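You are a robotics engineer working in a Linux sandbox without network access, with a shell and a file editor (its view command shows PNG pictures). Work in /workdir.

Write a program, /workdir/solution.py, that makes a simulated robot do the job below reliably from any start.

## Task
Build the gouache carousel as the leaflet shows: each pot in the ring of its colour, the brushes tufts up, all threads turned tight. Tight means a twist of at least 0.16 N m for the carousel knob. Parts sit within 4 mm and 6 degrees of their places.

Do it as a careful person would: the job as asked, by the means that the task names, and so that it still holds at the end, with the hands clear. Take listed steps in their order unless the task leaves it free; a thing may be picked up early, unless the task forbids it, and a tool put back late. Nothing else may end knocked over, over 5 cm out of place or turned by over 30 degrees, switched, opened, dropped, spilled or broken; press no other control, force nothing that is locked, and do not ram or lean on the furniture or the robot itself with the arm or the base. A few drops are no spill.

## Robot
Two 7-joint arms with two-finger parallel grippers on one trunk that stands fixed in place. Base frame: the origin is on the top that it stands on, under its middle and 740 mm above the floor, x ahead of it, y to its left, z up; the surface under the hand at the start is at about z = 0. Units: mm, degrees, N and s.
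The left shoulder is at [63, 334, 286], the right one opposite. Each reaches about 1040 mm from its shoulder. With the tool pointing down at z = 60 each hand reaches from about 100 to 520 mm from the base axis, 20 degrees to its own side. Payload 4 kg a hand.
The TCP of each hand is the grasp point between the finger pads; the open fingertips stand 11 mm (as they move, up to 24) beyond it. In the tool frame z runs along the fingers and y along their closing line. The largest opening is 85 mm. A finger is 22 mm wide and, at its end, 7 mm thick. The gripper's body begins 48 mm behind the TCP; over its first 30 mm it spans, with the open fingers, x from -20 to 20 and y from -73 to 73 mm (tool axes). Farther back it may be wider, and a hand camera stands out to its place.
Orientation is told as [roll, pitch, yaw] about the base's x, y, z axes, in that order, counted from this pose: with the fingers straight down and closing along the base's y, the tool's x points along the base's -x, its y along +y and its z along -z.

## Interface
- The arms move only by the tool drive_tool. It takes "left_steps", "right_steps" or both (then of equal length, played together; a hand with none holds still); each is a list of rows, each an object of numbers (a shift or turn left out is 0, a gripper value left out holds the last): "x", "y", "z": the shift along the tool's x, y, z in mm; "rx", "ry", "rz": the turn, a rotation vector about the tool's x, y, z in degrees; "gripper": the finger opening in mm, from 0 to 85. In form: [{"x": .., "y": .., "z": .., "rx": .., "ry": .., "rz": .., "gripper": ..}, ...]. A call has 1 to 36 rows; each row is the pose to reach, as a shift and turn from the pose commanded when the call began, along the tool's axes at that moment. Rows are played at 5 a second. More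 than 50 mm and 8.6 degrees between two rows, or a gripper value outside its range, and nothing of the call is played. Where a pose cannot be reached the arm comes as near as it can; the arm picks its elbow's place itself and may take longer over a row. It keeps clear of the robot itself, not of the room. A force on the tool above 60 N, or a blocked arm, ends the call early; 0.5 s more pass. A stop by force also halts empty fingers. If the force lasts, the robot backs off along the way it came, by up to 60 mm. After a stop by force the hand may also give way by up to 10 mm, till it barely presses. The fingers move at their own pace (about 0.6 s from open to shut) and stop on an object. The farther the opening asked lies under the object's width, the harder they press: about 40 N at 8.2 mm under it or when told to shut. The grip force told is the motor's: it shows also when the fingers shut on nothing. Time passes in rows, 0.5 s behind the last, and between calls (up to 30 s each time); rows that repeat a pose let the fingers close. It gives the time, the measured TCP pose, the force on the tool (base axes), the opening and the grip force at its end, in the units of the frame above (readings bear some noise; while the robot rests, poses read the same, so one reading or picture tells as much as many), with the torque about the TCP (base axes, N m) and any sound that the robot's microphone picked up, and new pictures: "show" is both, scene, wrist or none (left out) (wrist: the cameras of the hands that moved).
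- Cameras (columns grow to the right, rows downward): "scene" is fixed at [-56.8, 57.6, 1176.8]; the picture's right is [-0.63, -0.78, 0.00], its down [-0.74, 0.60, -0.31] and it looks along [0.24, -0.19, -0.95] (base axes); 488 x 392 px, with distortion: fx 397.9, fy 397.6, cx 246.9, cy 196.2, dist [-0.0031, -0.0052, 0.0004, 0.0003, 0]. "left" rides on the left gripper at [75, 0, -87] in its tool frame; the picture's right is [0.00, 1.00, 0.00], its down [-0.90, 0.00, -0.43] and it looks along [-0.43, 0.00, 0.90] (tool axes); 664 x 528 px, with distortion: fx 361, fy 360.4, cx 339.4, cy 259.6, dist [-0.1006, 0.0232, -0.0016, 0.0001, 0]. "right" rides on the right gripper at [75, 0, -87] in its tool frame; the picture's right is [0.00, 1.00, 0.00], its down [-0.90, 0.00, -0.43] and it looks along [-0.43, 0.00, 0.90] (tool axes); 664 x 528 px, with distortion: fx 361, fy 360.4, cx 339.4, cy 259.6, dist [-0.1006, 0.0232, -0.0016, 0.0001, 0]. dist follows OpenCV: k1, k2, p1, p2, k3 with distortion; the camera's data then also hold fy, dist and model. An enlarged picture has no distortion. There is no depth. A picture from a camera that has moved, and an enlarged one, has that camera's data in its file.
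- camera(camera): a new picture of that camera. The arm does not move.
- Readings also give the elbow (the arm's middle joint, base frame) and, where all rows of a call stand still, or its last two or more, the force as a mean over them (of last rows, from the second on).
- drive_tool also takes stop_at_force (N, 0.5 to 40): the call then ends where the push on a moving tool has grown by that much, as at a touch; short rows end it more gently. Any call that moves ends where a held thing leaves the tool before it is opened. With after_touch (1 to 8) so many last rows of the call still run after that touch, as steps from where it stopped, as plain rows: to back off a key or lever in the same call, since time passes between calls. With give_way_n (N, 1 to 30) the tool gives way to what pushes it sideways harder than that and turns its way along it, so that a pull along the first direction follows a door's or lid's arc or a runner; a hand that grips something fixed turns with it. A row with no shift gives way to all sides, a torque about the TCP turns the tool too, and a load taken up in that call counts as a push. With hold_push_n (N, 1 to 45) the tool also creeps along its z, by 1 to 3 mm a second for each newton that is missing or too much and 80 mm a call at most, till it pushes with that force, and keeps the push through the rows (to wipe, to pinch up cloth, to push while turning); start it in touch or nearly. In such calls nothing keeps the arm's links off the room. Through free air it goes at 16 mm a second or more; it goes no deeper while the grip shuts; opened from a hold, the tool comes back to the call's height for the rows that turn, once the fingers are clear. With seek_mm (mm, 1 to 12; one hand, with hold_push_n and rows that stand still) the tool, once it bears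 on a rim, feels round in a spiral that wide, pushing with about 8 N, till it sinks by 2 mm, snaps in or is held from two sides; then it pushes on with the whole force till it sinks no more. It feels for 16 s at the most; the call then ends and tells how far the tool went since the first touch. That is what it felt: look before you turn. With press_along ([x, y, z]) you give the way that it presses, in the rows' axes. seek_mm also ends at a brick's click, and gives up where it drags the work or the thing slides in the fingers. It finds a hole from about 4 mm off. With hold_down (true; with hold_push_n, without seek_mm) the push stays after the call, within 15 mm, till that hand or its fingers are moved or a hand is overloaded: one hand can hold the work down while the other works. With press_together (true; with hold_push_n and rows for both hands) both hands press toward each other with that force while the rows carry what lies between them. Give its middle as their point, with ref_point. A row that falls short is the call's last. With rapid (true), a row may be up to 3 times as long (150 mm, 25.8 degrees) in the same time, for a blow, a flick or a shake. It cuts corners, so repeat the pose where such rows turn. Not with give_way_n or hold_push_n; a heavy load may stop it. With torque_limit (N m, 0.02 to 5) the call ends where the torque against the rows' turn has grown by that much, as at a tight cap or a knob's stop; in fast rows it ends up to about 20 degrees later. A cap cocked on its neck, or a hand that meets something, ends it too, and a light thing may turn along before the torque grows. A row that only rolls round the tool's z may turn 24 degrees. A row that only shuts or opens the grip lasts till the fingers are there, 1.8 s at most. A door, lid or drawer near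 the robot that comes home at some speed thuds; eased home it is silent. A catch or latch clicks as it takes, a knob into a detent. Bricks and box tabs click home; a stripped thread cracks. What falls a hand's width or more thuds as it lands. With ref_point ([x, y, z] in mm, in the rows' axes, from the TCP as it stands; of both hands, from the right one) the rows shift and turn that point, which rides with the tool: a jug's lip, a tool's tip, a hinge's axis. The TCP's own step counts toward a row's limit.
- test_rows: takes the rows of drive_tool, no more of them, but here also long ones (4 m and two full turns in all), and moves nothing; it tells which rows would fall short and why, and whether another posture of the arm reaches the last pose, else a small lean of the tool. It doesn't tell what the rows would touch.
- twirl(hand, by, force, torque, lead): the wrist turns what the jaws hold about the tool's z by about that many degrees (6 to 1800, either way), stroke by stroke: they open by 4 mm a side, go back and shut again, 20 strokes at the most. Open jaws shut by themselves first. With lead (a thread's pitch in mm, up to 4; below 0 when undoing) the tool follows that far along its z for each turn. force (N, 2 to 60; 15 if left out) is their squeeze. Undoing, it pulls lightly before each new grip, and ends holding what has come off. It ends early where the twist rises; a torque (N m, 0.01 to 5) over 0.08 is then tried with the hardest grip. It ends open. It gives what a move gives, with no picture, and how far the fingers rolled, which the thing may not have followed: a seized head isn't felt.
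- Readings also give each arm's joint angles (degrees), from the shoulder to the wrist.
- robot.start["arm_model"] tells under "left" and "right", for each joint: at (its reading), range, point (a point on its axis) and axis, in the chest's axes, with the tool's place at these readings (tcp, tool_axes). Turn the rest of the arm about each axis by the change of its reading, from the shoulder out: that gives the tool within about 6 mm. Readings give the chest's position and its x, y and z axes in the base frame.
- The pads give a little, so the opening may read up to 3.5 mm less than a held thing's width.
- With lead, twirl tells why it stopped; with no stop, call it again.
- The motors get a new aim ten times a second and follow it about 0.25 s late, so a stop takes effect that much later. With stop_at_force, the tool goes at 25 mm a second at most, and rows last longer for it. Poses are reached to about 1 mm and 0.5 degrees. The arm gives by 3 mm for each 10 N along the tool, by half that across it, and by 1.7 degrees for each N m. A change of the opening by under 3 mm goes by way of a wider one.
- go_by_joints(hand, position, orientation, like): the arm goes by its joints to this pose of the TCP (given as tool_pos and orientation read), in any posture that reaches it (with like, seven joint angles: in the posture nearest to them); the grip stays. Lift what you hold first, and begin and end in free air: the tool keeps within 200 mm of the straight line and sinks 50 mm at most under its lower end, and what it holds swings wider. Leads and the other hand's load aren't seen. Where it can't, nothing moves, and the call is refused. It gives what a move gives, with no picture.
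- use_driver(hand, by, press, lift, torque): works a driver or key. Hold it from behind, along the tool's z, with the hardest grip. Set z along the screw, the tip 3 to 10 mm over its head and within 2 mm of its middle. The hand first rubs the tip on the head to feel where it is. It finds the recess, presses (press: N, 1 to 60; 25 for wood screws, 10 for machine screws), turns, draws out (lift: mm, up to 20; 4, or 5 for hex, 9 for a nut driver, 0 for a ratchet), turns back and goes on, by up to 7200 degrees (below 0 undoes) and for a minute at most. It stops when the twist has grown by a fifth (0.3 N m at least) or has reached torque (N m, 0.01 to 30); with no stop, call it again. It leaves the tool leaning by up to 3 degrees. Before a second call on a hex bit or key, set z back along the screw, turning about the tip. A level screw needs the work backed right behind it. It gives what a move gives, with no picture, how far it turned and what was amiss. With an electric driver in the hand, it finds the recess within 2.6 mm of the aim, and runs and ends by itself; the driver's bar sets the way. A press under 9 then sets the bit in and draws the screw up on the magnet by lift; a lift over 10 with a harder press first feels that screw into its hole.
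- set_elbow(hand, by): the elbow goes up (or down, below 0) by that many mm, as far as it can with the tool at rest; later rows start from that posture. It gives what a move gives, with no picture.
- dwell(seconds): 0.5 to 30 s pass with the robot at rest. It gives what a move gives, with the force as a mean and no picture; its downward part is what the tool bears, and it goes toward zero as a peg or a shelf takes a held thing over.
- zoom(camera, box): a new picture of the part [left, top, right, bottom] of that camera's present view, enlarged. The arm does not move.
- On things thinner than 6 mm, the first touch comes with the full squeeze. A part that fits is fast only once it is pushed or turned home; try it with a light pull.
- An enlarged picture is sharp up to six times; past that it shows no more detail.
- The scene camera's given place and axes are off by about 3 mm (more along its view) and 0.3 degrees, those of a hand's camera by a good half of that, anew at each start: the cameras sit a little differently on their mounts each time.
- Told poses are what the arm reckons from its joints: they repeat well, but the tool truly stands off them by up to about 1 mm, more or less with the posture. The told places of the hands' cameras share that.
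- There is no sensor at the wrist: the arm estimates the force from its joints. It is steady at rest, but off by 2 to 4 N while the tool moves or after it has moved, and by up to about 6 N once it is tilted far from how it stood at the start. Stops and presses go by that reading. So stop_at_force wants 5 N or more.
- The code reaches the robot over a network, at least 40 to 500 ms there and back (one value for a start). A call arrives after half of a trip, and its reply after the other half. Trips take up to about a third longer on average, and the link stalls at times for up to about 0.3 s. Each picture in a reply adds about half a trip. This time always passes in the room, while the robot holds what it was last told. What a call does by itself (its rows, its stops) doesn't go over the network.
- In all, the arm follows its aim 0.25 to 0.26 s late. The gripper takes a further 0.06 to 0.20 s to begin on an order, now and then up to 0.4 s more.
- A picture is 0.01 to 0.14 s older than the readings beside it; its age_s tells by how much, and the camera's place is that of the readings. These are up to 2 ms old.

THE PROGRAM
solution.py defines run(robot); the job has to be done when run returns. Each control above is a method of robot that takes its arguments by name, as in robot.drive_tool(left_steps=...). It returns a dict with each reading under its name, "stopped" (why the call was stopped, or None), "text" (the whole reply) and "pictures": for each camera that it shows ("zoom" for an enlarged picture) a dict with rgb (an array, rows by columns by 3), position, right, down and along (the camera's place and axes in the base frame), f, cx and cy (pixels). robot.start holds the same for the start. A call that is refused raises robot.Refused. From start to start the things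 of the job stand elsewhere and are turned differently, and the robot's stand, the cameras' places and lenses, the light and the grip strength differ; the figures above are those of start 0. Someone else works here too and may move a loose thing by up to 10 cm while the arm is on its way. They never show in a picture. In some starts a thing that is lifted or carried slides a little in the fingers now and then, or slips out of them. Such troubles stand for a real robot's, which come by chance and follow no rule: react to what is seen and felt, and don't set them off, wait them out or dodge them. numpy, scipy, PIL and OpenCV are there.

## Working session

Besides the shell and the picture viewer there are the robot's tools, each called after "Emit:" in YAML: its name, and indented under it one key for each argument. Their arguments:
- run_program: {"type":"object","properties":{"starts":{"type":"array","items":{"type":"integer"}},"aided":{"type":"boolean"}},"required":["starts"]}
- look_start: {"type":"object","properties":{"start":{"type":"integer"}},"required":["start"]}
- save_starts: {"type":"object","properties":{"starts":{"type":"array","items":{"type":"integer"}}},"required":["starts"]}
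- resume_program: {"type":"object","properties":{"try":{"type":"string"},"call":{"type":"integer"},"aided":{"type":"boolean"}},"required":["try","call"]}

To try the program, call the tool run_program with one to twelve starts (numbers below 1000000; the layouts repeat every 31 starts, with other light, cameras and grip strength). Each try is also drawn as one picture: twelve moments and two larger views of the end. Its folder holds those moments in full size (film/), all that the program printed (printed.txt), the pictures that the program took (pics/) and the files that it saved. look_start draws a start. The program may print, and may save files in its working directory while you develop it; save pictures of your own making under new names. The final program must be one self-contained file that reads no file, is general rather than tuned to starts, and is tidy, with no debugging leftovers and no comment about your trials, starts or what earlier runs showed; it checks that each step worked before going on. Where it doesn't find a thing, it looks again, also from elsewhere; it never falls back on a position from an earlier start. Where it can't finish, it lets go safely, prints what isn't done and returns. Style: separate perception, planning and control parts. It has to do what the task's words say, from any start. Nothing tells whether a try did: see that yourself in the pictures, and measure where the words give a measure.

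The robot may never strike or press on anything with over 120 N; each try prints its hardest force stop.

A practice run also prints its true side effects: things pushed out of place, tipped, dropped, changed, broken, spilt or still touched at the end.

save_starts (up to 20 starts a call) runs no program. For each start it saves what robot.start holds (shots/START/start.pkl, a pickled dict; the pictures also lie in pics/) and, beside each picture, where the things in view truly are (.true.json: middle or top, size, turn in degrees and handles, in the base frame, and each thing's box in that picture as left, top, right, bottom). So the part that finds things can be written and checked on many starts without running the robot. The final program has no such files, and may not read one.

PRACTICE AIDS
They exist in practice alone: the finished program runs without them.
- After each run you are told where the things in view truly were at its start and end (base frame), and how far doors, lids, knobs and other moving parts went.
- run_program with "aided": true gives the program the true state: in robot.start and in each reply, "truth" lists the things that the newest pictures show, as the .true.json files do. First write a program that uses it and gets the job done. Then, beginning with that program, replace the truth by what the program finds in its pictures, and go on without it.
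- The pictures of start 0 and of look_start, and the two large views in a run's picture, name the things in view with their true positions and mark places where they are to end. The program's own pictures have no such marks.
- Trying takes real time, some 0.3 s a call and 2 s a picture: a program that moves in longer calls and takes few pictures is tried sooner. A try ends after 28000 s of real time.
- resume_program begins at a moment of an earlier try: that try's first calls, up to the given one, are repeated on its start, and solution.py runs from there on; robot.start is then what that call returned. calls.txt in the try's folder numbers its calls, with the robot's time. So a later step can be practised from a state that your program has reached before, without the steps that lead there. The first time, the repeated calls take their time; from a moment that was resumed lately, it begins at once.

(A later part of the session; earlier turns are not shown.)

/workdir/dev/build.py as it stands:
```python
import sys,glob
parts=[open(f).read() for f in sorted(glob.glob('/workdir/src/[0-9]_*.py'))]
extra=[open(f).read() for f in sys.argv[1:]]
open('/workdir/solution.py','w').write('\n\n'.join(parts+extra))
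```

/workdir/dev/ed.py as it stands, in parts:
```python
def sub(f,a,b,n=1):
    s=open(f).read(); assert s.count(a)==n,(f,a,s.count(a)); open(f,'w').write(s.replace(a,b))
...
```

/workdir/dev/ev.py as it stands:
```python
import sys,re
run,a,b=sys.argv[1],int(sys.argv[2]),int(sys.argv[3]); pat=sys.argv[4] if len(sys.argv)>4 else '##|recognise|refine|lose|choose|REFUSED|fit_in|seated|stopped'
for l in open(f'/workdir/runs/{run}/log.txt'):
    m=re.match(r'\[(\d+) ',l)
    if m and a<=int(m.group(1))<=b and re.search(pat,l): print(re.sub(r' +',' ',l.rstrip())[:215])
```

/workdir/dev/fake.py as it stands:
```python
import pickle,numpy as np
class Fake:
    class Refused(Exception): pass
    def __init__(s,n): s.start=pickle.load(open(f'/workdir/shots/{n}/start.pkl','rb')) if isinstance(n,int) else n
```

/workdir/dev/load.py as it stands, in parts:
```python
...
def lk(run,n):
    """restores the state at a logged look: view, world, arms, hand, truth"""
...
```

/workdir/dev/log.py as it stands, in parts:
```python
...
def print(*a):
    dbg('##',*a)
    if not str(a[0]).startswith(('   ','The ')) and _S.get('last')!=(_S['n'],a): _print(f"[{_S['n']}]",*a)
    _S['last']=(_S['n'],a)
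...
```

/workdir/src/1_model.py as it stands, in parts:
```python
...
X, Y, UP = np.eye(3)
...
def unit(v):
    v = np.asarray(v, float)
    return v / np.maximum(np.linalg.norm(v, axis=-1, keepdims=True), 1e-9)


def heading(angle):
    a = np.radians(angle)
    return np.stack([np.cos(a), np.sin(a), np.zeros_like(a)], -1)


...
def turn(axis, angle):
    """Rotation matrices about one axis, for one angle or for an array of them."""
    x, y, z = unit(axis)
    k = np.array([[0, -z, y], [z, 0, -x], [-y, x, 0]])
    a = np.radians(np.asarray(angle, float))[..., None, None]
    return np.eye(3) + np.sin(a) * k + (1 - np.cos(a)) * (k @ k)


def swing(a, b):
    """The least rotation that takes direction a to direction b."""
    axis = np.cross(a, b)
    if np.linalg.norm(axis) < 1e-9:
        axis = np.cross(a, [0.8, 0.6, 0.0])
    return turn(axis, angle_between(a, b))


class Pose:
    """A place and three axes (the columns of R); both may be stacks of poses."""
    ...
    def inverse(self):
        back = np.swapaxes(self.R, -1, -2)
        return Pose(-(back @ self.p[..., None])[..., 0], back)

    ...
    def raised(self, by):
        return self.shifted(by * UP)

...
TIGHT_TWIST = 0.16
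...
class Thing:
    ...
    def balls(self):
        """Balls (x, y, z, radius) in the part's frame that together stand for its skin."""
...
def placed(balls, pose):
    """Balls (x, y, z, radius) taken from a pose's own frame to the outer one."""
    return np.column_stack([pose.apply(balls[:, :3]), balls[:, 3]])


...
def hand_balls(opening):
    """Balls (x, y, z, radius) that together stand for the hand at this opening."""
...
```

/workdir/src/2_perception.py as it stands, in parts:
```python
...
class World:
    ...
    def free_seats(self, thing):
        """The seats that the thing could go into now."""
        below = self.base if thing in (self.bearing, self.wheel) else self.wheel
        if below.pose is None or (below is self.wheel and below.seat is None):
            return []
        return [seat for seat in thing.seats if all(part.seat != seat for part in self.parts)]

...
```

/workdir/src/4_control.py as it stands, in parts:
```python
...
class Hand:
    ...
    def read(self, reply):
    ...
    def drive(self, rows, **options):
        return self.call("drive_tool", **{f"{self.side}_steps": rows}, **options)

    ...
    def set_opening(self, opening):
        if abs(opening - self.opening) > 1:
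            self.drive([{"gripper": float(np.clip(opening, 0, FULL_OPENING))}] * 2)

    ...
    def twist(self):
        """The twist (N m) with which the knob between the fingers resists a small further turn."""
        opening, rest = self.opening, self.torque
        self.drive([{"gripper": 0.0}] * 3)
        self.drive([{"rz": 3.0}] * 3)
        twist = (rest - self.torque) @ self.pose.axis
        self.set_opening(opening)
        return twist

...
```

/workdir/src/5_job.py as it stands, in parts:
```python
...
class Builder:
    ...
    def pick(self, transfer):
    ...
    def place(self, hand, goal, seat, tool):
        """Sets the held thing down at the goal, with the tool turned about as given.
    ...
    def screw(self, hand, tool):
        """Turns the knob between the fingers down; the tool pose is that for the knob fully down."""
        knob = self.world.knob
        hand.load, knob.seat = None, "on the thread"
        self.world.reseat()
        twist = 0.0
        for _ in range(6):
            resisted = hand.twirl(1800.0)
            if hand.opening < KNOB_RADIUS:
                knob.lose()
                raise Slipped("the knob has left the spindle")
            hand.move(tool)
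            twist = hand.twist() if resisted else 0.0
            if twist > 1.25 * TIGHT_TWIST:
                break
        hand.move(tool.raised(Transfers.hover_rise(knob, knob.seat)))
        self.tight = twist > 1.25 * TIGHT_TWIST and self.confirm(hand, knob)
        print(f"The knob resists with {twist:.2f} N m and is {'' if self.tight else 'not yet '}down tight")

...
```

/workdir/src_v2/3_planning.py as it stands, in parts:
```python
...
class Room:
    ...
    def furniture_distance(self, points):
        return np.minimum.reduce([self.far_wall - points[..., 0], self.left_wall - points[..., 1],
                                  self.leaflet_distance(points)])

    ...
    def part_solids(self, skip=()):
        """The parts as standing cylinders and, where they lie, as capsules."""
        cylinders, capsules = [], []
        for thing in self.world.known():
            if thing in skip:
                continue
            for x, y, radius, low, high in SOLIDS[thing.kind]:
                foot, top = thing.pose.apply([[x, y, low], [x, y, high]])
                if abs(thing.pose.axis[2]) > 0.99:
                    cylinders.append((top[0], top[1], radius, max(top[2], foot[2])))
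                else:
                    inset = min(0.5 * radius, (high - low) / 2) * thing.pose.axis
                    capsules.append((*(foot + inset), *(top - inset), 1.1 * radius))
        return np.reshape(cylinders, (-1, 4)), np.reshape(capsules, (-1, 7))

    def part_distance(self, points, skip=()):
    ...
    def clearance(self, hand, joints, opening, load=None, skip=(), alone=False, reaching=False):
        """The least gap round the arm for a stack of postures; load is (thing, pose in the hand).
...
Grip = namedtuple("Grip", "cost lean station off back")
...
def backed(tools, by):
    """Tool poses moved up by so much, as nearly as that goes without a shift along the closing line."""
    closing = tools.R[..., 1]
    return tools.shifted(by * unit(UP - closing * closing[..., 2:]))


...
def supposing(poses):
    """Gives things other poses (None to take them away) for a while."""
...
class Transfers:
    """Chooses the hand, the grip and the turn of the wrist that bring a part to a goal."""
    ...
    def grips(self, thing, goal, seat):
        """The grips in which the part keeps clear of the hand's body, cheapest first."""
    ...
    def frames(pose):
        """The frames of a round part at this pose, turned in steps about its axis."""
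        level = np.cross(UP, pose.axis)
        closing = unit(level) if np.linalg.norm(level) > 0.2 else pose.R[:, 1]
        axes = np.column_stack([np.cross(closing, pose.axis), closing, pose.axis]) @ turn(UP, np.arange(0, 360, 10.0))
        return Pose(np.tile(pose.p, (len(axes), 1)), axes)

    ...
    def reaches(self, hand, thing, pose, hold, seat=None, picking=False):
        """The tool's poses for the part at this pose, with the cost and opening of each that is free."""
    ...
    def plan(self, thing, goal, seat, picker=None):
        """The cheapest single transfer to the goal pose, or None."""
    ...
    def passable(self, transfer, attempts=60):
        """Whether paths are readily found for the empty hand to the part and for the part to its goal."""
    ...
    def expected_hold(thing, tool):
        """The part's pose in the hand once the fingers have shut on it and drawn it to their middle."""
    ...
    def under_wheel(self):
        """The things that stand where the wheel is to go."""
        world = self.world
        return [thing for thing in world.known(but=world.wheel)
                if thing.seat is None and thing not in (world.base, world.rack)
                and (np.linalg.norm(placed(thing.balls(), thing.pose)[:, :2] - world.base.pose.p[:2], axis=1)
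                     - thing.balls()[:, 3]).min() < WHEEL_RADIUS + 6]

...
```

View /workdir/view/x.png

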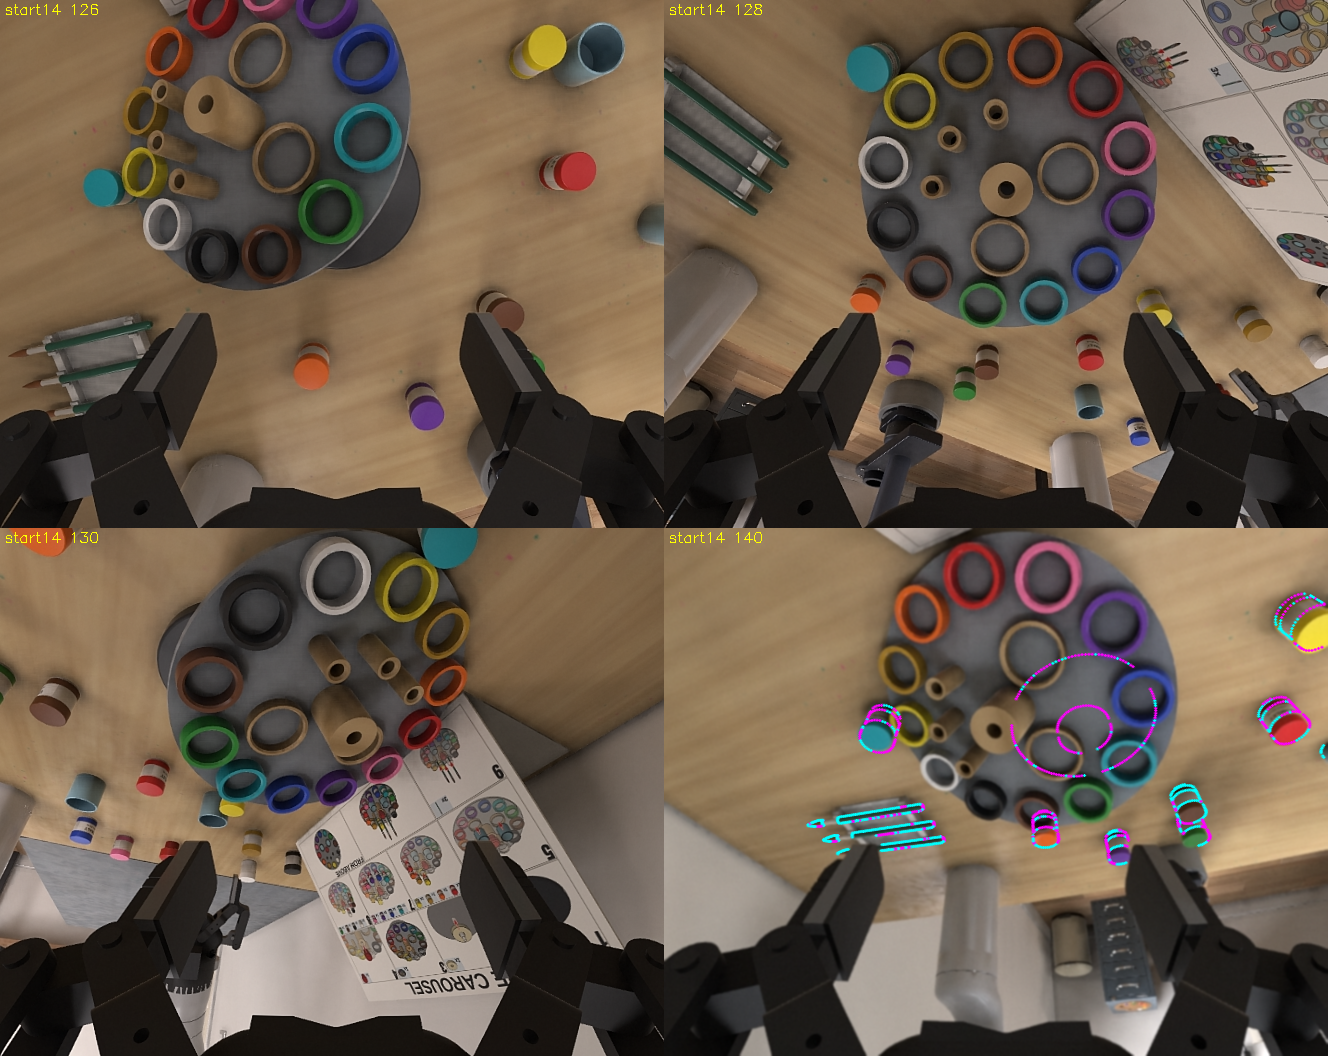

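```bash
cd /workdir && cat > dev/t38.py <<'E'
exec(open('/workdir/dev/load.py').read())
v,W,A,h,tr=lk('019_start14',140)
T=Transfers(A.room,A.paths); w=W.wheel
ax=unit([0.285,0.27,0.92]); w.pose=Pose(np.array([414.3,142.4,72.8])-25*ax,swing(UP,ax)@turn(UP,-4))
print(A.room.leaflet,A.room.far_wall,A.room.left_wall,T.under_wheel())
goal=T.goal(w,'on the bearing')
for lean in (0,8,-8,16,-16,23,-23,30,-30):
  for back in (18,12,7):
    g=Grip(0,lean,44.,0,back); hold=T.hold(w,g)
    body=hand_balls(40); body=body[body[:,3]>5]; held=placed(w.balls(),hold)
    cl=(np.linalg.norm(held[:, None, :3] - body[:, :3], axis=2) - held[:, 3:] - body[:, 3]).min()
    out=[]
    for hand in A.hands:
        p,c,o=T.reaches(hand,w,w.pose,hold,picking=True); p2,c2,_=T.reaches(hand,w,goal,hold,'on the bearing')
        out.append((len(c),c.min(initial=999).round(),len(c2),c2.min(initial=999).round()))
    print(lean,back,round(cl,1),out)
hold=T.hold(w,Grip(0,0,44.,0,18)); tools=T.frames(w.pose)@hold.inverse()
for hand in A.hands:
    q,sp=hand.arm.inverse(tools); print(hand.side,sp.round())
    for r in (0,36,105):
        q,sp=hand.arm.inverse(backed(tools,r)); c,rad=A.room.body(hand,q,53,None); print(r,(A.room.furniture_distance(c)-rad).min(-1).round())
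E
OMP_NUM_THREADS=1 python3 dev/t38.py
```

```text
(np.float64(535.0), np.float64(-262.5), np.float64(192.5)) 745.0 680.0 []
0 18 20.2 [(33, np.float64(4.0), 33, np.float64(2.0)), (0, np.float64(999.0), 34, np.float64(3.0))]
0 12 25.4 [(33, np.float64(4.0), 33, np.float64(2.0)), (0, np.float64(999.0), 34, np.float64(3.0))]
0 7 29.9 [(33, np.float64(4.0), 33, np.float64(2.0)), (0, np.float64(999.0), 34, np.float64(3.0))]
8 18 19.4 [(33, np.float64(4.0), 33, np.float64(3.0)), (6, np.float64(2.0), 33, np.float64(3.0))]
8 12 24.7 [(33, np.float64(4.0), 33, np.float64(3.0)), (5, np.float64(2.0), 33, np.float64(3.0))]
8 7 29.2 [(33, np.float64(4.0), 33, np.float64(3.0)), (4, np.float64(2.0), 33, np.float64(3.0))]
-8 18 19.4 [(33, np.float64(4.0), 34, np.float64(2.0)), (3, np.float64(17.0), 34, np.float64(3.0))]
-8 12 24.7 [(33, np.float64(4.0), 34, np.float64(2.0)), (2, np.float64(17.0), 34, np.float64(3.0))]
-8 7 29.2 [(33, np.float64(4.0), 34, np.float64(2.0)), (1, np.float64(17.0), 34, np.float64(3.0))]
16 18 18.7 [(33, np.float64(5.0), 25, np.float64(6.0)), (10, np.float64(2.0), 32, np.float64(4.0))]
16 12 23.9 [(33, np.float64(5.0), 25, np.float64(6.0)), (10, np.float64(2.0), 32, np.float64(4.0))]
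16 7 28.4 [(33, np.float64(5.0), 26, np.float64(5.0)), (10, np.float64(2.0), 32, np.float64(4.0))]
-16 18 18.7 [(34, np.float64(4.0), 29, np.float64(2.0)), (8, np.float64(17.0), 34, np.float64(3.0))]
-16 12 23.9 [(34, np.float64(4.0), 29, np.float64(2.0)), (8, np.float64(17.0), 34, np.float64(3.0))]
-16 7 28.4 [(34, np.float64(4.0), 30, np.float64(2.0)), (8, np.float64(17.0), 34, np.float64(3.0))]
23 18 18.0 [(32, np.float64(6.0), 26, np.float64(7.0)), (12, np.float64(2.0), 27, np.float64(6.0))]
23 12 23.2 [(32, np.float64(6.0), 26, np.float64(7.0)), (12, np.float64(2.0), 27, np.float64(6.0))]
23 7 27.7 [(32, np.float64(6.0), 25, np.float64(7.0)), (12, np.float64(2.0), 28, np.float64(6.0))]
-23 18 18.0 [(34, np.float64(4.0), 31, np.float64(2.0)), (10, np.float64(17.0), 31, np.float64(3.0))]
-23 12 23.2 [(34, np.float64(4.0), 31, np.float64(2.0)), (10, np.float64(17.0), 31, np.float64(3.0))]
-23 7 27.7 [(34, np.float64(4.0), 30, np.float64(2.0)), (10, np.float64(17.0), 32, np.float64(3.0))]
30 18 17.4 [(29, np.float64(6.0), 24, np.float64(9.0)), (13, np.float64(2.0), 28, np.float64(7.0))]
30 12 22.5 [(29, np.float64(6.0), 24, np.float64(9.0)), (13, np.float64(2.0), 28, np.float64(7.0))]
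30 7 26.7 [(30, np.float64(6.0), 24, np.float64(9.0)), (13, np.float64(2.0), 28, np.float64(7.0))]
-30 18 17.4 [(28, np.float64(6.0), 29, np.float64(2.0)), (11, np.float64(16.0), 32, np.float64(3.0))]
-30 12 22.5 [(28, np.float64(6.0), 29, np.float64(2.0)), (11, np.float64(16.0), 32, np.float64(3.0))]
-30 7 27.0 [(29, np.float64(4.0), 29, np.float64(2.0)), (11, np.float64(16.0), 32, np.float64(3.0))]
left [ 43.  43.  43.  43.  43.  43.  43.  43.  43.  40.  30.  20.  10.  -0. -10.   0.  10.  20.  30.  40.  43.  43.  43.  43.  43.  43.  43.  43.  43.  43.  43.  43.  43.
  43.  43.  43.]
0 [ 78.  87.  95.  92.  90.  90.  90.  91.  93.  97. 103. 109. 107. 106. 106. 106. 106. 108. 105.  99.  95.  92.  90.  90.  90.  91.  93.  91.  81.  73.  67.  64.  63.
  63.  66.  71.]
36 [ 95. 102. 108. 103.  99.  97.  96.  96.  99. 104. 111. 120. 120. 122. 124. 124. 125. 126. 122. 115. 108. 103.  99.  97.  96.  96.  99.  97.  90.  84.  81.  79.  80.
  82.  84.  89.]
105 [127. 131. 133. 123. 115. 110. 106. 106. 109. 117. 128. 141. 146. 151. 157. 160. 161. 161. 155. 144. 133. 123. 115. 110. 106. 105. 109. 110. 106. 105. 106. 109. 113.
 117. 120. 124.]
right [ 1.  1.  1.  1.  1.  1.  1.  1.  1.  1.  1.  1.  1.  1.  1.  1.  1.  1. -2. -8.  1.  1.  1.  1.  1.  1.  1.  1.  1.  1.  1.  1.  1.  1.  1.  1.]
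0 [ 78.  87.  95.  92.  91.  91.  91.  91.  94.  98. 103. 110. 108. 107. 107. 107. 107. 109. 106. 100.  95.  92.  91.  91.  91.  92.  94.  91.  82.  74.  68.  65.  64.
  64.  66.  71.]
36 [ 95. 103. 108. 103.  99.  99.  98. 100. 103. 109. 116. 124. 124. 124. 125. 125. 126. 127. 123. 115. 109. 103. 100.  99.  98. 100. 103. 102.  94.  88.  84.  82.  82.
  82.  85.  89.]
105 [133. 137. 139. 131. 126. 123. 122. 124. 130. 138. 148. 160. 163. 166. 169. 169. 168. 167. 160. 149. 139. 131. 126. 124. 122. 124. 130. 131. 127. 124. 124. 124. 125.
 126. 128. 130.]
```

```bash
cd /workdir && cat > dev/t38.py <<'E'
exec(open('/workdir/dev/load.py').read())
v,W,A,h,tr=lk('019_start14',140)
T=Transfers(A.room,A.paths); w=W.wheel
ax=unit([0.285,0.27,0.92]); w.pose=Pose(np.array([414.3,142.4,72.8])-25*ax,swing(UP,ax)@turn(UP,-4))
goal=T.goal(w,'on the bearing'); print(W.free_seats(w), W.bearing.seat, W.bearing.pose and W.bearing.pose.p, [(t.name,t.pose is None) for t in W.things if t.pose is None])
print(T.grips(w,goal,'on the bearing'))
t=T.plan(w,goal,'on the bearing'); print(t and (t.cost,t.hand.side,t.pick.p,t.pick.axis))
if t:
    print(T.passable(t))
    hand=copy.copy(t.hand); above,hover=(hand.arm.inverse(p)[0] for p in (backed(t.pick,105),t.place.raised(85)))
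    hand.opening=t.opening
    print(A.room.clearance(hand,np.array([hand.joints,above]),hand.opening,alone=True))
    hand.joints,hand.opening,hand.load=above,40,(w,T.expected_hold(w,t.pick))
    with supposing({w:None}): print(A.room.clearance(hand,np.array([above,hover]),40,hand.load,alone=True))
E
OMP_NUM_THREADS=1 python3 dev/t38.py
```

```text
['on the bearing'] on the base [335.19  84.15  14.12] []
[Grip(cost=0.0, lean=0, station=44.0, off=0, back=18)]
(np.float64(13.77876122475884), 'left', array([421.11, 148.85,  94.78]), array([-0.28, -0.27, -0.92]))
False
[ 54.38 -14.38]
[47.54 23.37]
```

```bash
cd /workdir && for d in runs/019_*; do echo == $d; grep -E "knob resists|carousel is built|Not done|Giving up|Going on" $d/log.txt | cut -c1-100; done; python3 dev/ev.py 019_start2 578 649 "." | cut -c1-230 | grep -v "TEXT [lr]" | head -70
```

```text
== runs/019_start14
[140 390s] ## Giving up: there is no way to bring the wheel to its place
[142 428s] ## Not done: the wheel is not in its place; the knob is not in its place; the rinsing cup
== runs/019_start19
[206 567s] ## The knob resists with 0.22 N m and is down tight
[646 1398s] ## The carousel is built.
== runs/019_start2
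[250 742s] ## The knob resists with 0.54 N m and is down tight
[649 1490s] ## The carousel is built.
== runs/019_start9
[194 694s] ## The knob resists with 0.20 N m and is down tight
[605 1572s] ## The carousel is built.
[578 1336s] drive l 6x{'x': 8.5, 'y': 0.6, 'z': -18.4, 'rx': 0.3, 'ry': -0.1, 'rz': -0.1} stop_at_force=20.0 -> [208.7, 265.9, 53.4] e[ 0.4 0.6 -0.3][-0.2 0. -0.1] F [0.7, -1.7, -0.5] Tz -0.14 w 8.8 37.0
[579 1338s] drive l 5x{'x': 36.7, 'y': 0.3, 'z': -76.8, 'rx': -0.2, 'ry': -0.1} -> [249.3, 269.0, 127.8] e[-0.8 -0.3 0. ][-0.2 -0.1 -0. ] F [1.3, -0.6, 0.4] Tz -0.15 w 8.8 36.7
[580 1342s] go_by r -> [320.2, -258.3, 449.8] e[-0.1 0.3 -0.2][-0.1 0.1 -0.1] F [0.6, -1.3, -0.2] Tz 0.39 w 16.4 0.0
[581 1347s] go_by l -> [280.1, 16.1, 271.9] e[ 0.2 -0.3 0.1][0.1 0.1 0.3] F [-1.6, 0.5, -0.5] Tz -0.2 w 8.8 36.8
[582 1348s] go_by l -> [281.0, 15.8, 185.9] e[-0. 0. -0.6][ 0.1 0. -0.1] F [-2.6, -0.9, -0.2] Tz -0.21 w 8.8 36.9
[582 1348s] ## DROP brush at [299. 31. 186.]
[583 1350s] drive l 3x{'gripper': 15.0} -> [281.0, 15.9, 186.8] e[-0. 0.1 0.3][ 0.1 0.1 -0.1] F [-2.6, -1.7, 0.4] Tz -0.09 w 14.8 0.0
[584 1351s] drive l 3x{} -> [281.0, 15.9, 186.8] e[-0. 0.1 0.3][ 0.1 0.1 -0.1] F [-2.6, -1.9, 0.1] Tz -0.09 w 8.1 36.8
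[585 1352s] go_by l -> [281.5, 15.9, 186.0] e[ 0.6 -0.3 4.2][ 0.3 -0.5 -0.1] F [-2.1, -0.2, 9.4] Tz -0.27 w 8.1 36.8
[586 1353s] go_by l -> [282.0, 15.9, 185.9] e[ 0.1 -0.1 4. ][ 0.3 -0.4 -0.1] F [-2.6, -0.6, 8.7] Tz -0.2 w 8.1 37.0
[587 1354s] drive l 1x{} show=wrist -> [282.1, 15.9, 185.7] e[ 0.2 -0.1 3.8][ 0.3 -0.4 -0.1] F [-3.1, -1.0, 8.7] Tz -0.16 w 8.1 36.8
[587 1354s] fit_in_hand sup 0.73 d [2.78 0.43 0.25] rot [-0.03 0.07 0.07] hold [74.45 0.43 59.6 ]
[587 1354s] track base [333.75 -15.58 -0.13] wheel yaw -2.55 axis [-0.21 0.08]
[588 1355s] drive l 3x{'x': 14.2, 'y': 0.4, 'z': 5.8, 'rx': -0.1, 'ry': 0.4, 'rz': -0.1} -> [281.8, 15.5, 176.6] e[ 0.7 -0.3 10.1][ 0.5 -1.4 0. ] F [-2.8, -1.1, 24.1] Tz -0.14 w 7.5 36.5
[588 1355s] ## Trouble: the left hand stopped short: None
[589 1356s] drive l 4x{'x': -32.0, 'z': -14.3} -> [281.9, 16.4, 201.6] e[0.1 0. 0.1][-0.1 -0.1 0. ] F [-2.7, -1.8, -2.6] Tz -0.05 w 7.5 36.9
[589 1356s] ## Trouble: the left hand stopped short: None
[590 1358s] go_by l -> [281.6, 16.8, 291.6] e[ 0.4 -0.2 -0.2][ 0. 0.1 -0. ] F [-1.6, -0.9, -1.2] Tz -0.07 w 7.5 37.0
[591 1365s] go_by l -> [412.8, 299.8, 184.1] e[ 0.3 -0.2 0. ][ 0.2 -0.1 0. ] F [1.9, -1.7, 0.2] Tz -0.16 w 7.5 36.5
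[592 1367s] go_by l -> [410.9, 302.3, 94.0] e[-0.7 0.1 -0. ][ 0.1 0.1 -0. ] F [1.0, -0.1, 1.3] Tz 0.0 w 7.5 37.0
[593 1367s] drive l 1x{} show=wrist -> [411.3, 302.2, 94.5] e[-0.3 0. 0.5][ 0.1 0. -0. ] F [1.2, -0.6, 0.6] Tz -0.02 w 7.5 37.1
[593 1367s] fit_in_hand sup 0.70 d [-0. -0.42 1.7 ] rot [ 0.09 -0.05 -0.18] hold [74.44 0. 61.3 ]
[594 1369s] drive l 4x{'x': -18.0, 'y': -0.3, 'z': 36.8, 'ry': 0.2, 'rz': 0.2} -> [412.0, 302.8, 53.1] e[-0.2 0.1 0.1][-0.2 -0. 0.1] F [0.8, -0.9, 0.5] Tz -0.04 w 7.5 37.1
[595 1370s] drive l 1x{} show=wrist -> [412.1, 302.8, 53.3] e[-0.1 0.1 0.3][-0.2 -0. 0.1] F [1.2, -0.8, 1.0] Tz -0.11 w 7.5 37.3
[595 1370s] fit_in_hand sup 0.68 d [ 1.06 -0.09 1.77] rot [ 0.03 -0.02 -0.07] hold [75.51 -0.09 63.07]
[596 1371s] drive l 2x{'x': -4.8, 'y': 0.2, 'z': 6.2, 'rx': -0.2, 'ry': -0.2, 'rz': 0.1} -> [412.4, 304.4, 45.1] e[-0.5 0.2 -0.2][0. 0.1 0.2] F [1.6, -2.0, 0.8] Tz -0.16 w 7.5 37.2
[597 1372s] drive l 6x{'x': -3.7, 'y': -0.4, 'z': 7.6, 'rx': 0.1, 'ry': 0.1, 'rz': 0.2} stop_at_force=6.0 -> [413.2, 304.1, 36.8] e[-0.1 -0. -0.1][ 0.2 0.2 -0.2] F [0.8, -1.2, 0.3] Tz -0.02 w 7.5 36.7
[598 1374s] drive l 2x{'gripper': 16.0} -> [413.2, 304.2, 36.8] e[-0.1 0.1 -0.1][ 0.2 0.2 -0.2] F [1.2, -1.4, 1.0] Tz -0.07 w 16.4 0.0
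[599 1375s] drive l 5x{'x': 25.4, 'y': 0.2, 'z': -54.4} -> [412.9, 304.5, 97.3] e[-0.2 0.2 0.4][ 0.2 0.1 -0.1] F [1.8, -1.4, -0.3] Tz -0.16 w 16.4 0.0
[600 1377s] drive l 2x{'gripper': 85.0} -> [413.0, 304.5, 97.2] e[-0.1 0.2 0.3][ 0.3 0.2 -0.2] F [1.8, -1.8, -0.1] Tz -0.18 w 85.3 0.0
[601 1379s] drive r 2x{'gripper': 85.0} -> [320.2, -258.1, 449.7] e[-0.1 0.5 -0.3][-0.2 0. 0. ] F [0.9, -2.8, 0.5] Tz 0.32 w 85.3 0.1
[602 1382s] go_by r -> [308.4, -59.5, 269.8] e[ 0.1 0.1 -0.1][-0.4 -0. -0.2] F [-0.4, -1.3, -0.6] Tz 0.38 w 85.3 0.1
[603 1382s] drive r 1x{} show=wrist -> [308.4, -59.5, 269.7] e[ 0.1 0.1 -0.2][-0.2 0. -0.3] F [-0.2, -0.3, 0.9] Tz 0.3 w 85.3 0.0
[603 1382s] track base [335.46 -15. 0.26] wheel yaw -2.56 axis [ 0. -0.04]
[603 1382s] choose cost 55 lean 20/70 opening 22.0
[603 1382s] ## The left hand takes the brush to: tube 2
[604 1385s] drive l 2x{'gripper': 22.0} -> [413.0, 304.6, 97.1] e[-0.1 0.3 0.2][ 0.3 0.2 -0.2] F [1.4, -2.4, 0.3] Tz -0.01 w 22.4 0.1
[605 1390s] go_by l -> [411.7, 301.5, 114.8] e[ 0.3 0.1 -0.4][-0.2 -0.1 -0.3] F [1.4, -0.1, 0.3] Tz -0.08 w 22.4 0.0
[606 1396s] go_by l -> [408.9, 298.7, 133.2] e[-0.2 0.3 -0. ][-0. 0.1 -0.1] F [1.5, -0.8, 0.7] Tz -0.03 w 22.4 0.0
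[607 1396s] drive l 1x{} show=wrist -> [409.0, 298.6, 133.2] e[-0.1 0.2 -0. ][-0. 0.1 -0.1] F [1.3, -1.0, 0.6] Tz 0.02 w 22.4 0.0
[607 1396s] refine [363.5 217.08 4.5 ] truth [] mid [408.2 295.19 4.5 ]
[608 1398s] drive l 4x{'x': 18.8, 'y': 1.1, 'z': 66.6, 'rx': -0.2, 'ry': 0.1, 'rz': -0.3} -> [407.4, 293.6, 64.1] e[-0.1 0.2 -0.2][ 0.1 -0. -0.1] F [1.1, -1.4, -0.6] Tz -0.12 w 22.4 0.1
[609 1399s] drive l 1x{} show=wrist -> [407.4, 293.6, 64.4] e[-0.1 0.2 0.1][ 0.1 -0. -0.1] F [1.7, -1.8, -0.6] Tz -0.12 w 22.4 0.0
[609 1399s] lose brush [408.2 295.19 4.5 ] refine
[609 1399s] ## Trouble: the brush is not where it was
[610 1400s] drive l 2x{'gripper': 85.0} -> [407.5, 293.6, 64.4] e[-0. 0.2 0.1][ 0.1 -0. -0.1] F [1.6, -1.5, -0.3] Tz -0.09 w 85.3 0.2
[611 1403s] go_by l -> [362.3, 267.3, 237.5] e[ 0.1 -0.3 0.5][ 0. -0.1 -0.1] F [0.5, -1.1, 0.0] Tz 0.03 w 85.3 0.1
[612 1404s] drive l 1x{} show=wrist -> [362.4, 267.4, 237.2] e[ 0.2 -0.2 0.2][ 0. -0. -0.1] F [-0.6, -1.8, -0.6] Tz -0.07 w 85.3 0.1
[613 1406s] go_by l -> [301.7, 199.1, 161.6] e[ 0. -0.3 0.3][ 0.3 -0.2 0.2] F [1.6, -1.0, 0.5] Tz 0.13 w 85.3 0.1
[614 1407s] drive l 1x{} show=wrist -> [302.1, 199.4, 161.4] e[0.4 0. 0.1][ 0.2 -0.1 0.3] F [0.6, -2.0, 0.4] Tz 0.17 w 85.3 0.1
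[614 1407s] track base [336.24 -15.69 0.19] wheel yaw -2.30 axis [ 0.03 -0.02]
[614 1407s] recognise brush n1 at [352.51 199.37 4.31] -> mid [384.04 253.51 3.17] axis [ 0.51 0.86 -0.01] merit 1.61 lead 0.89 truth []
[615 1411s] go_by l -> [423.3, 286.8, 160.2] e[0.1 0.4 0.1][0.1 0.1 0.1] F [0.3, -1.3, 0.4] Tz -0.01 w 85.3 0.1 cpu1.6
[616 1412s] drive l 1x{} show=wrist -> [423.0, 286.5, 160.4] e[-0.2 0.1 0.3][ 0.1 -0. 0.1] F [0.8, -0.9, 0.2] Tz -0.02 w 85.3 0.2
[616 1412s] recognise brush n2 at [384.04 253.51 3.17] -> mid [383.74 253. 3.85] axis [0.51 0.86 0.01] merit 1.48 lead 0.57 truth []
[617 1417s] go_by l -> [357.9, 296.9, 160.8] e[-0.3 -0.4 0.1][-0. -0.1 -0.2] F [1.9, -2.0, 1.1] Tz -0.08 w 85.3 0.0 cpu2.2
[618 1418s] drive l 1x{} show=wrist -> [358.0, 296.8, 160.7] e[-0.2 -0.5 -0. ][-0. -0.1 -0.2] F [2.2, -1.9, 1.0] Tz -0.1 w 85.3 0.1
[618 1418s] recognise brush n3 at [383.74 253. 3.85] -> mid [383.88 253.16 4.04] axis [ 0.51 0.86 -0. ] merit 1.50 lead 0.57 truth []
[618 1418s] choose cost 82 lean 20/70 opening 22.0
[618 1418s] ## The left hand takes the brush to: tube 2
[619 1425s] drive l 2x{'gripper': 22.0} -> [358.0, 296.8, 160.7] e[-0.2 -0.5 -0. ][-0. -0.1 -0.2] F [1.6, -1.7, 0.5] Tz 0.05 w 21.6 0.0 cpu4.9
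[620 1427s] go_by l -> [383.0, 251.9, 133.2] e[ 0.1 0.4 -0. ][-0. 0. 0.] F [0.9, -2.1, 0.8] Tz -0.06 w 21.6 0.1
[621 1428s] drive l 1x{} show=wrist -> [383.0, 252.0, 133.4] e[0.1 0.5 0.2][-0. 0. 0.1] F [1.7, -1.4, 0.4] Tz -0.06 w 21.6 0.1
[621 1428s] refine [338.74 176.31 4.5 ] truth [] mid [384.19 253.99 4.5 ]
[622 1429s] drive l 4x{'x': 24.1, 'z': 64.8, 'rz': 0.1} -> [383.1, 252.4, 64.3] e[-0.1 0.5 0.2][-0. 0. 0.3] F [1.4, -1.1, 0.6] Tz 0.02 w 21.6 0.0
[623 1430s] drive l 1x{} show=wrist -> [383.1, 252.2, 64.2] e[-0.1 0.3 0.1][-0. 0. 0.3] F [2.3, -0.9, 0.8] Tz -0.06 w 21.6 0.1
[623 1430s] refine [337.73 176.02 4.5 ] truth [] mid [383.58 253.47 4.5 ]
[624 1433s] drive l 9x{'x': 11.8, 'y': -0.2, 'z': 34.0, 'rx': 0.1, 'rz': 0.4} stop_at_force=6.0 -> [382.9, 251.2, 27.9] e[ 0.2 -0.4 -0.2][ 0.1 -0.1 0.2] F [2.6, -0.9, 0.4] Tz 0.02 w 21.6 0.1
[625 1434s] drive l 3x{} -> [382.8, 251.2, 27.9] e[ 0.1 -0.4 -0.2][ 0.1 -0.1 0.2] F [2.4, -1.0, 0.6] Tz 0.02 w 8.8 36.9
[625 1434s] lose brush [383.58 253.47 4.5 ] pick
```

```bash
cd /workdir && for r in 019_start9 019_start19 019_start2 018_start27; do echo == $r; n=$(grep -n "knob resists" runs/$r/log.txt | head -1 | cut -d: -f1); sed -n "$((n-24)),$((n-4))p" runs/$r/log.txt | sed -e 's/ e\[[^]]*\]\[/ [/' | grep -E "twirl|TEXT|gripper|rz': 3|twist" | cut -c1-420; done
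```

```text
== 019_start9
[180 645s] twirl r by=1800.0 force=20.0 torque=0.3 lead=1.25 -> [334.7, -15.1, 111.9] [0. 0. 0.] F [0.0, 2.4, 0.0] Tz 0.32 w 55.4 0.1   
[180 645s] TEXT fingers rolled: 1010.0 | strokes: 6
[186 678s] twirl r by=1800.0 force=20.0 torque=0.3 lead=1.25 -> [334.4, -15.1, 115.3] [0. 0. 0.] F [0.6, 0.1, -0.6] Tz 0.04 w 55.8 0.1 the twist at the wrist rose to the torque asked for  
[186 678s] TEXT fingers rolled: 123.0 | strokes: 3 | stopped: the twist at the wrist rose to the torque asked for
[191 690s] drive r 3x{'rz': 3.0} -> [334.4, -14.1, 116.0] [ 0.  -0.2  0.8] F [5.9, 2.8, -0.8] Tz 0.29 w 37.8 37.5   
[192 692s] drive r 2x{'gripper': 55.8} -> [333.9, -14.4, 115.5] [ 0.  -0.2  0.3] F [1.4, 2.6, -0.7] Tz 0.02 w 55.8 0.1   
[192 692s]    twist 0.201
== 019_start19
[192 520s] twirl r by=1800.0 force=20.0 torque=0.3 lead=1.25 -> [335.2, 85.0, 109.8] [0. 0. 0.] F [-1.2, -1.0, -0.3] Tz 0.04 w 54.9 0.0   
[192 520s] TEXT fingers rolled: 1000.0 | strokes: 6
[198 553s] twirl r by=1800.0 force=20.0 torque=0.3 lead=1.25 -> [335.1, 85.2, 112.9] [0. 0. 0.] F [-1.0, 0.0, -1.1] Tz 0.08 w 55.2 0.0 the twist at the wrist rose to the torque asked for  
[198 553s] TEXT fingers rolled: 145.0 | strokes: 3 | stopped: the twist at the wrist rose to the torque asked for
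[203 564s] drive r 3x{'rz': 3.0} -> [334.7, 85.6, 113.7] [-0.  -0.   0.4] F [0.4, -1.5, 2.2] Tz 0.38 w 38.1 42.8   
[204 565s] drive r 2x{'gripper': 55.2} -> [335.1, 85.7, 112.8] [-0.  -0.  -0.1] F [0.3, -0.8, 0.6] Tz 0.15 w 55.2 0.1   
[204 565s]    twist 0.220
== 019_start2
[232 610s] TEXT fingers rolled: 930.0 | strokes: 6
[237 686s] twirl l by=1800.0 force=20.0 torque=0.3 lead=1.25 -> [335.5, -15.0, 111.7] [0. 0. 0.] F [1.4, -1.4, 1.1] Tz 0.02 w 55.1 0.0   
[237 686s] TEXT fingers rolled: 930.0 | strokes: 6
[242 729s] twirl l by=1800.0 force=20.0 torque=0.3 lead=1.25 -> [335.0, -15.0, 114.3] [0. 0. 0.] F [1.0, -1.8, 1.6] Tz -0.01 w 55.6 0.1 the twist at the wrist rose to the torque asked for  
[242 729s] TEXT fingers rolled: 300.0 | strokes: 4 | stopped: the twist at the wrist rose to the torque asked for
[247 739s] drive l 3x{'rz': 3.0} -> [335.8, -15.7, 115.0] [0.  0.1 1. ] F [0.9, -2.8, -0.5] Tz 0.51 w 38.0 36.7   
[248 740s] drive l 2x{'gripper': 55.6} -> [335.8, -15.7, 114.9] [0.  0.1 0. ] F [-0.2, -0.4, 0.3] Tz 0.01 w 55.6 0.1   
[248 740s]    twist 0.540
== 018_start27
[262 759s] twirl r by=1800.0 force=20.0 torque=0.3 lead=1.25 -> [334.8, 84.9, 110.7] [0. 0. 0.] F [0.1, -0.5, 0.5] Tz 0.01 w 55.2 0.0   
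[262 759s] TEXT fingers rolled: 1000.0 | strokes: 6
[268 792s] twirl r by=1800.0 force=20.0 torque=0.3 lead=1.25 -> [335.0, 85.2, 113.3] [0. 0. 0.] F [0.6, 1.3, -0.5] Tz -0.15 w 55.6 0.1 the twist at the wrist rose to the torque asked for  
[268 792s] TEXT fingers rolled: 146.0 | strokes: 3 | stopped: the twist at the wrist rose to the torque asked for
[273 803s] drive r 3x{'rz': 3.0} -> [334.7, 85.7, 113.0] [-0.   0.1  0.9] F [-0.2, 0.2, 0.4] Tz 0.61 w 38.0 27.7   
[274 805s] drive r 2x{'gripper': 55.6} -> [334.7, 85.7, 113.0] [-0.   0.1 -0.1] F [-0.7, 0.0, 1.1] Tz 0.12 w 55.6 0.0   
[274 805s]    twist 0.779
```

```bash
cd /workdir && cp -r src src_v3 && cat dev/ed.py && cat > /tmp/e.py <<'E'
exec(open('/workdir/dev/ed.py').read())
sub(L,'''                    cylinders.append((top[0], top[1], radius, max(top[2], foot[2])))
                else:
''','''                    cylinders.append((top[0], top[1], radius, max(top[2], foot[2])))
                elif radius > 50:
                    spokes = (radius - 12) * heading(np.arange(0, 180, 12.0)) @ thing.pose.R.T
                    capsules += [(*(top - spoke), *(top + spoke), 14.0) for spoke in spokes]
                else:
''')
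sub(C,'''        """The twist (N m) with which the knob between the fingers resists a small further turn."""
        opening, rest = self.opening, self.torque
        self.drive([{"gripper": 0.0}] * 3)
        self.drive([{"rz": 3.0}] * 3)
        twist = (rest - self.torque) @ self.pose.axis
        self.set_opening(opening)
''','''        """Turns the knob between the fingers a little further, till it resists well; gives its twist (N m)."""
        opening, rest = self.opening, self.torque
        self.drive([{"gripper": 0.0}] * 3)
        for _ in range(8):
            self.drive([{"rz": 1.2}] * 3)
            twist = (rest - self.torque) @ self.pose.axis
            if twist > self.TWIST_ASKED:
                break
        self.set_opening(opening)
''')
sub(J,'1.25 * TIGHT_TWIST','1.5 * TIGHT_TWIST',2)
E
python3 /tmp/e.py && OMP_NUM_THREADS=1 python3 dev/t38.py && grep -n "TIGHT_TWIST" src/*.py && python3 dev/build.py dev/log.py dev/chaos.py
```

```text
def sub(f,a,b,n=1):
    s=open(f).read(); assert s.count(a)==n,(f,a,s.count(a)); open(f,'w').write(s.replace(a,b))
M,P,L,C,J=('/workdir/src/'+x for x in ('1_model.py','2_perception.py','3_planning.py','4_control.py','5_job.py'))
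['on the bearing'] on the base [335.19  84.15  14.12] []
[Grip(cost=0.0, lean=0, station=44.0, off=0, back=18)]
(np.float64(13.77876122475884), 'left', array([421.11, 148.85,  94.78]), array([-0.28, -0.27, -0.92]))
True
[54.38 54.39]
[47.54 23.37]
src/1_model.py:119:TIGHT_TWIST = 0.16
src/5_job.py:358:            if twist > 1.5 * TIGHT_TWIST:
src/5_job.py:361:        self.tight = twist > 1.5 * TIGHT_TWIST and self.confirm(hand, knob)
```

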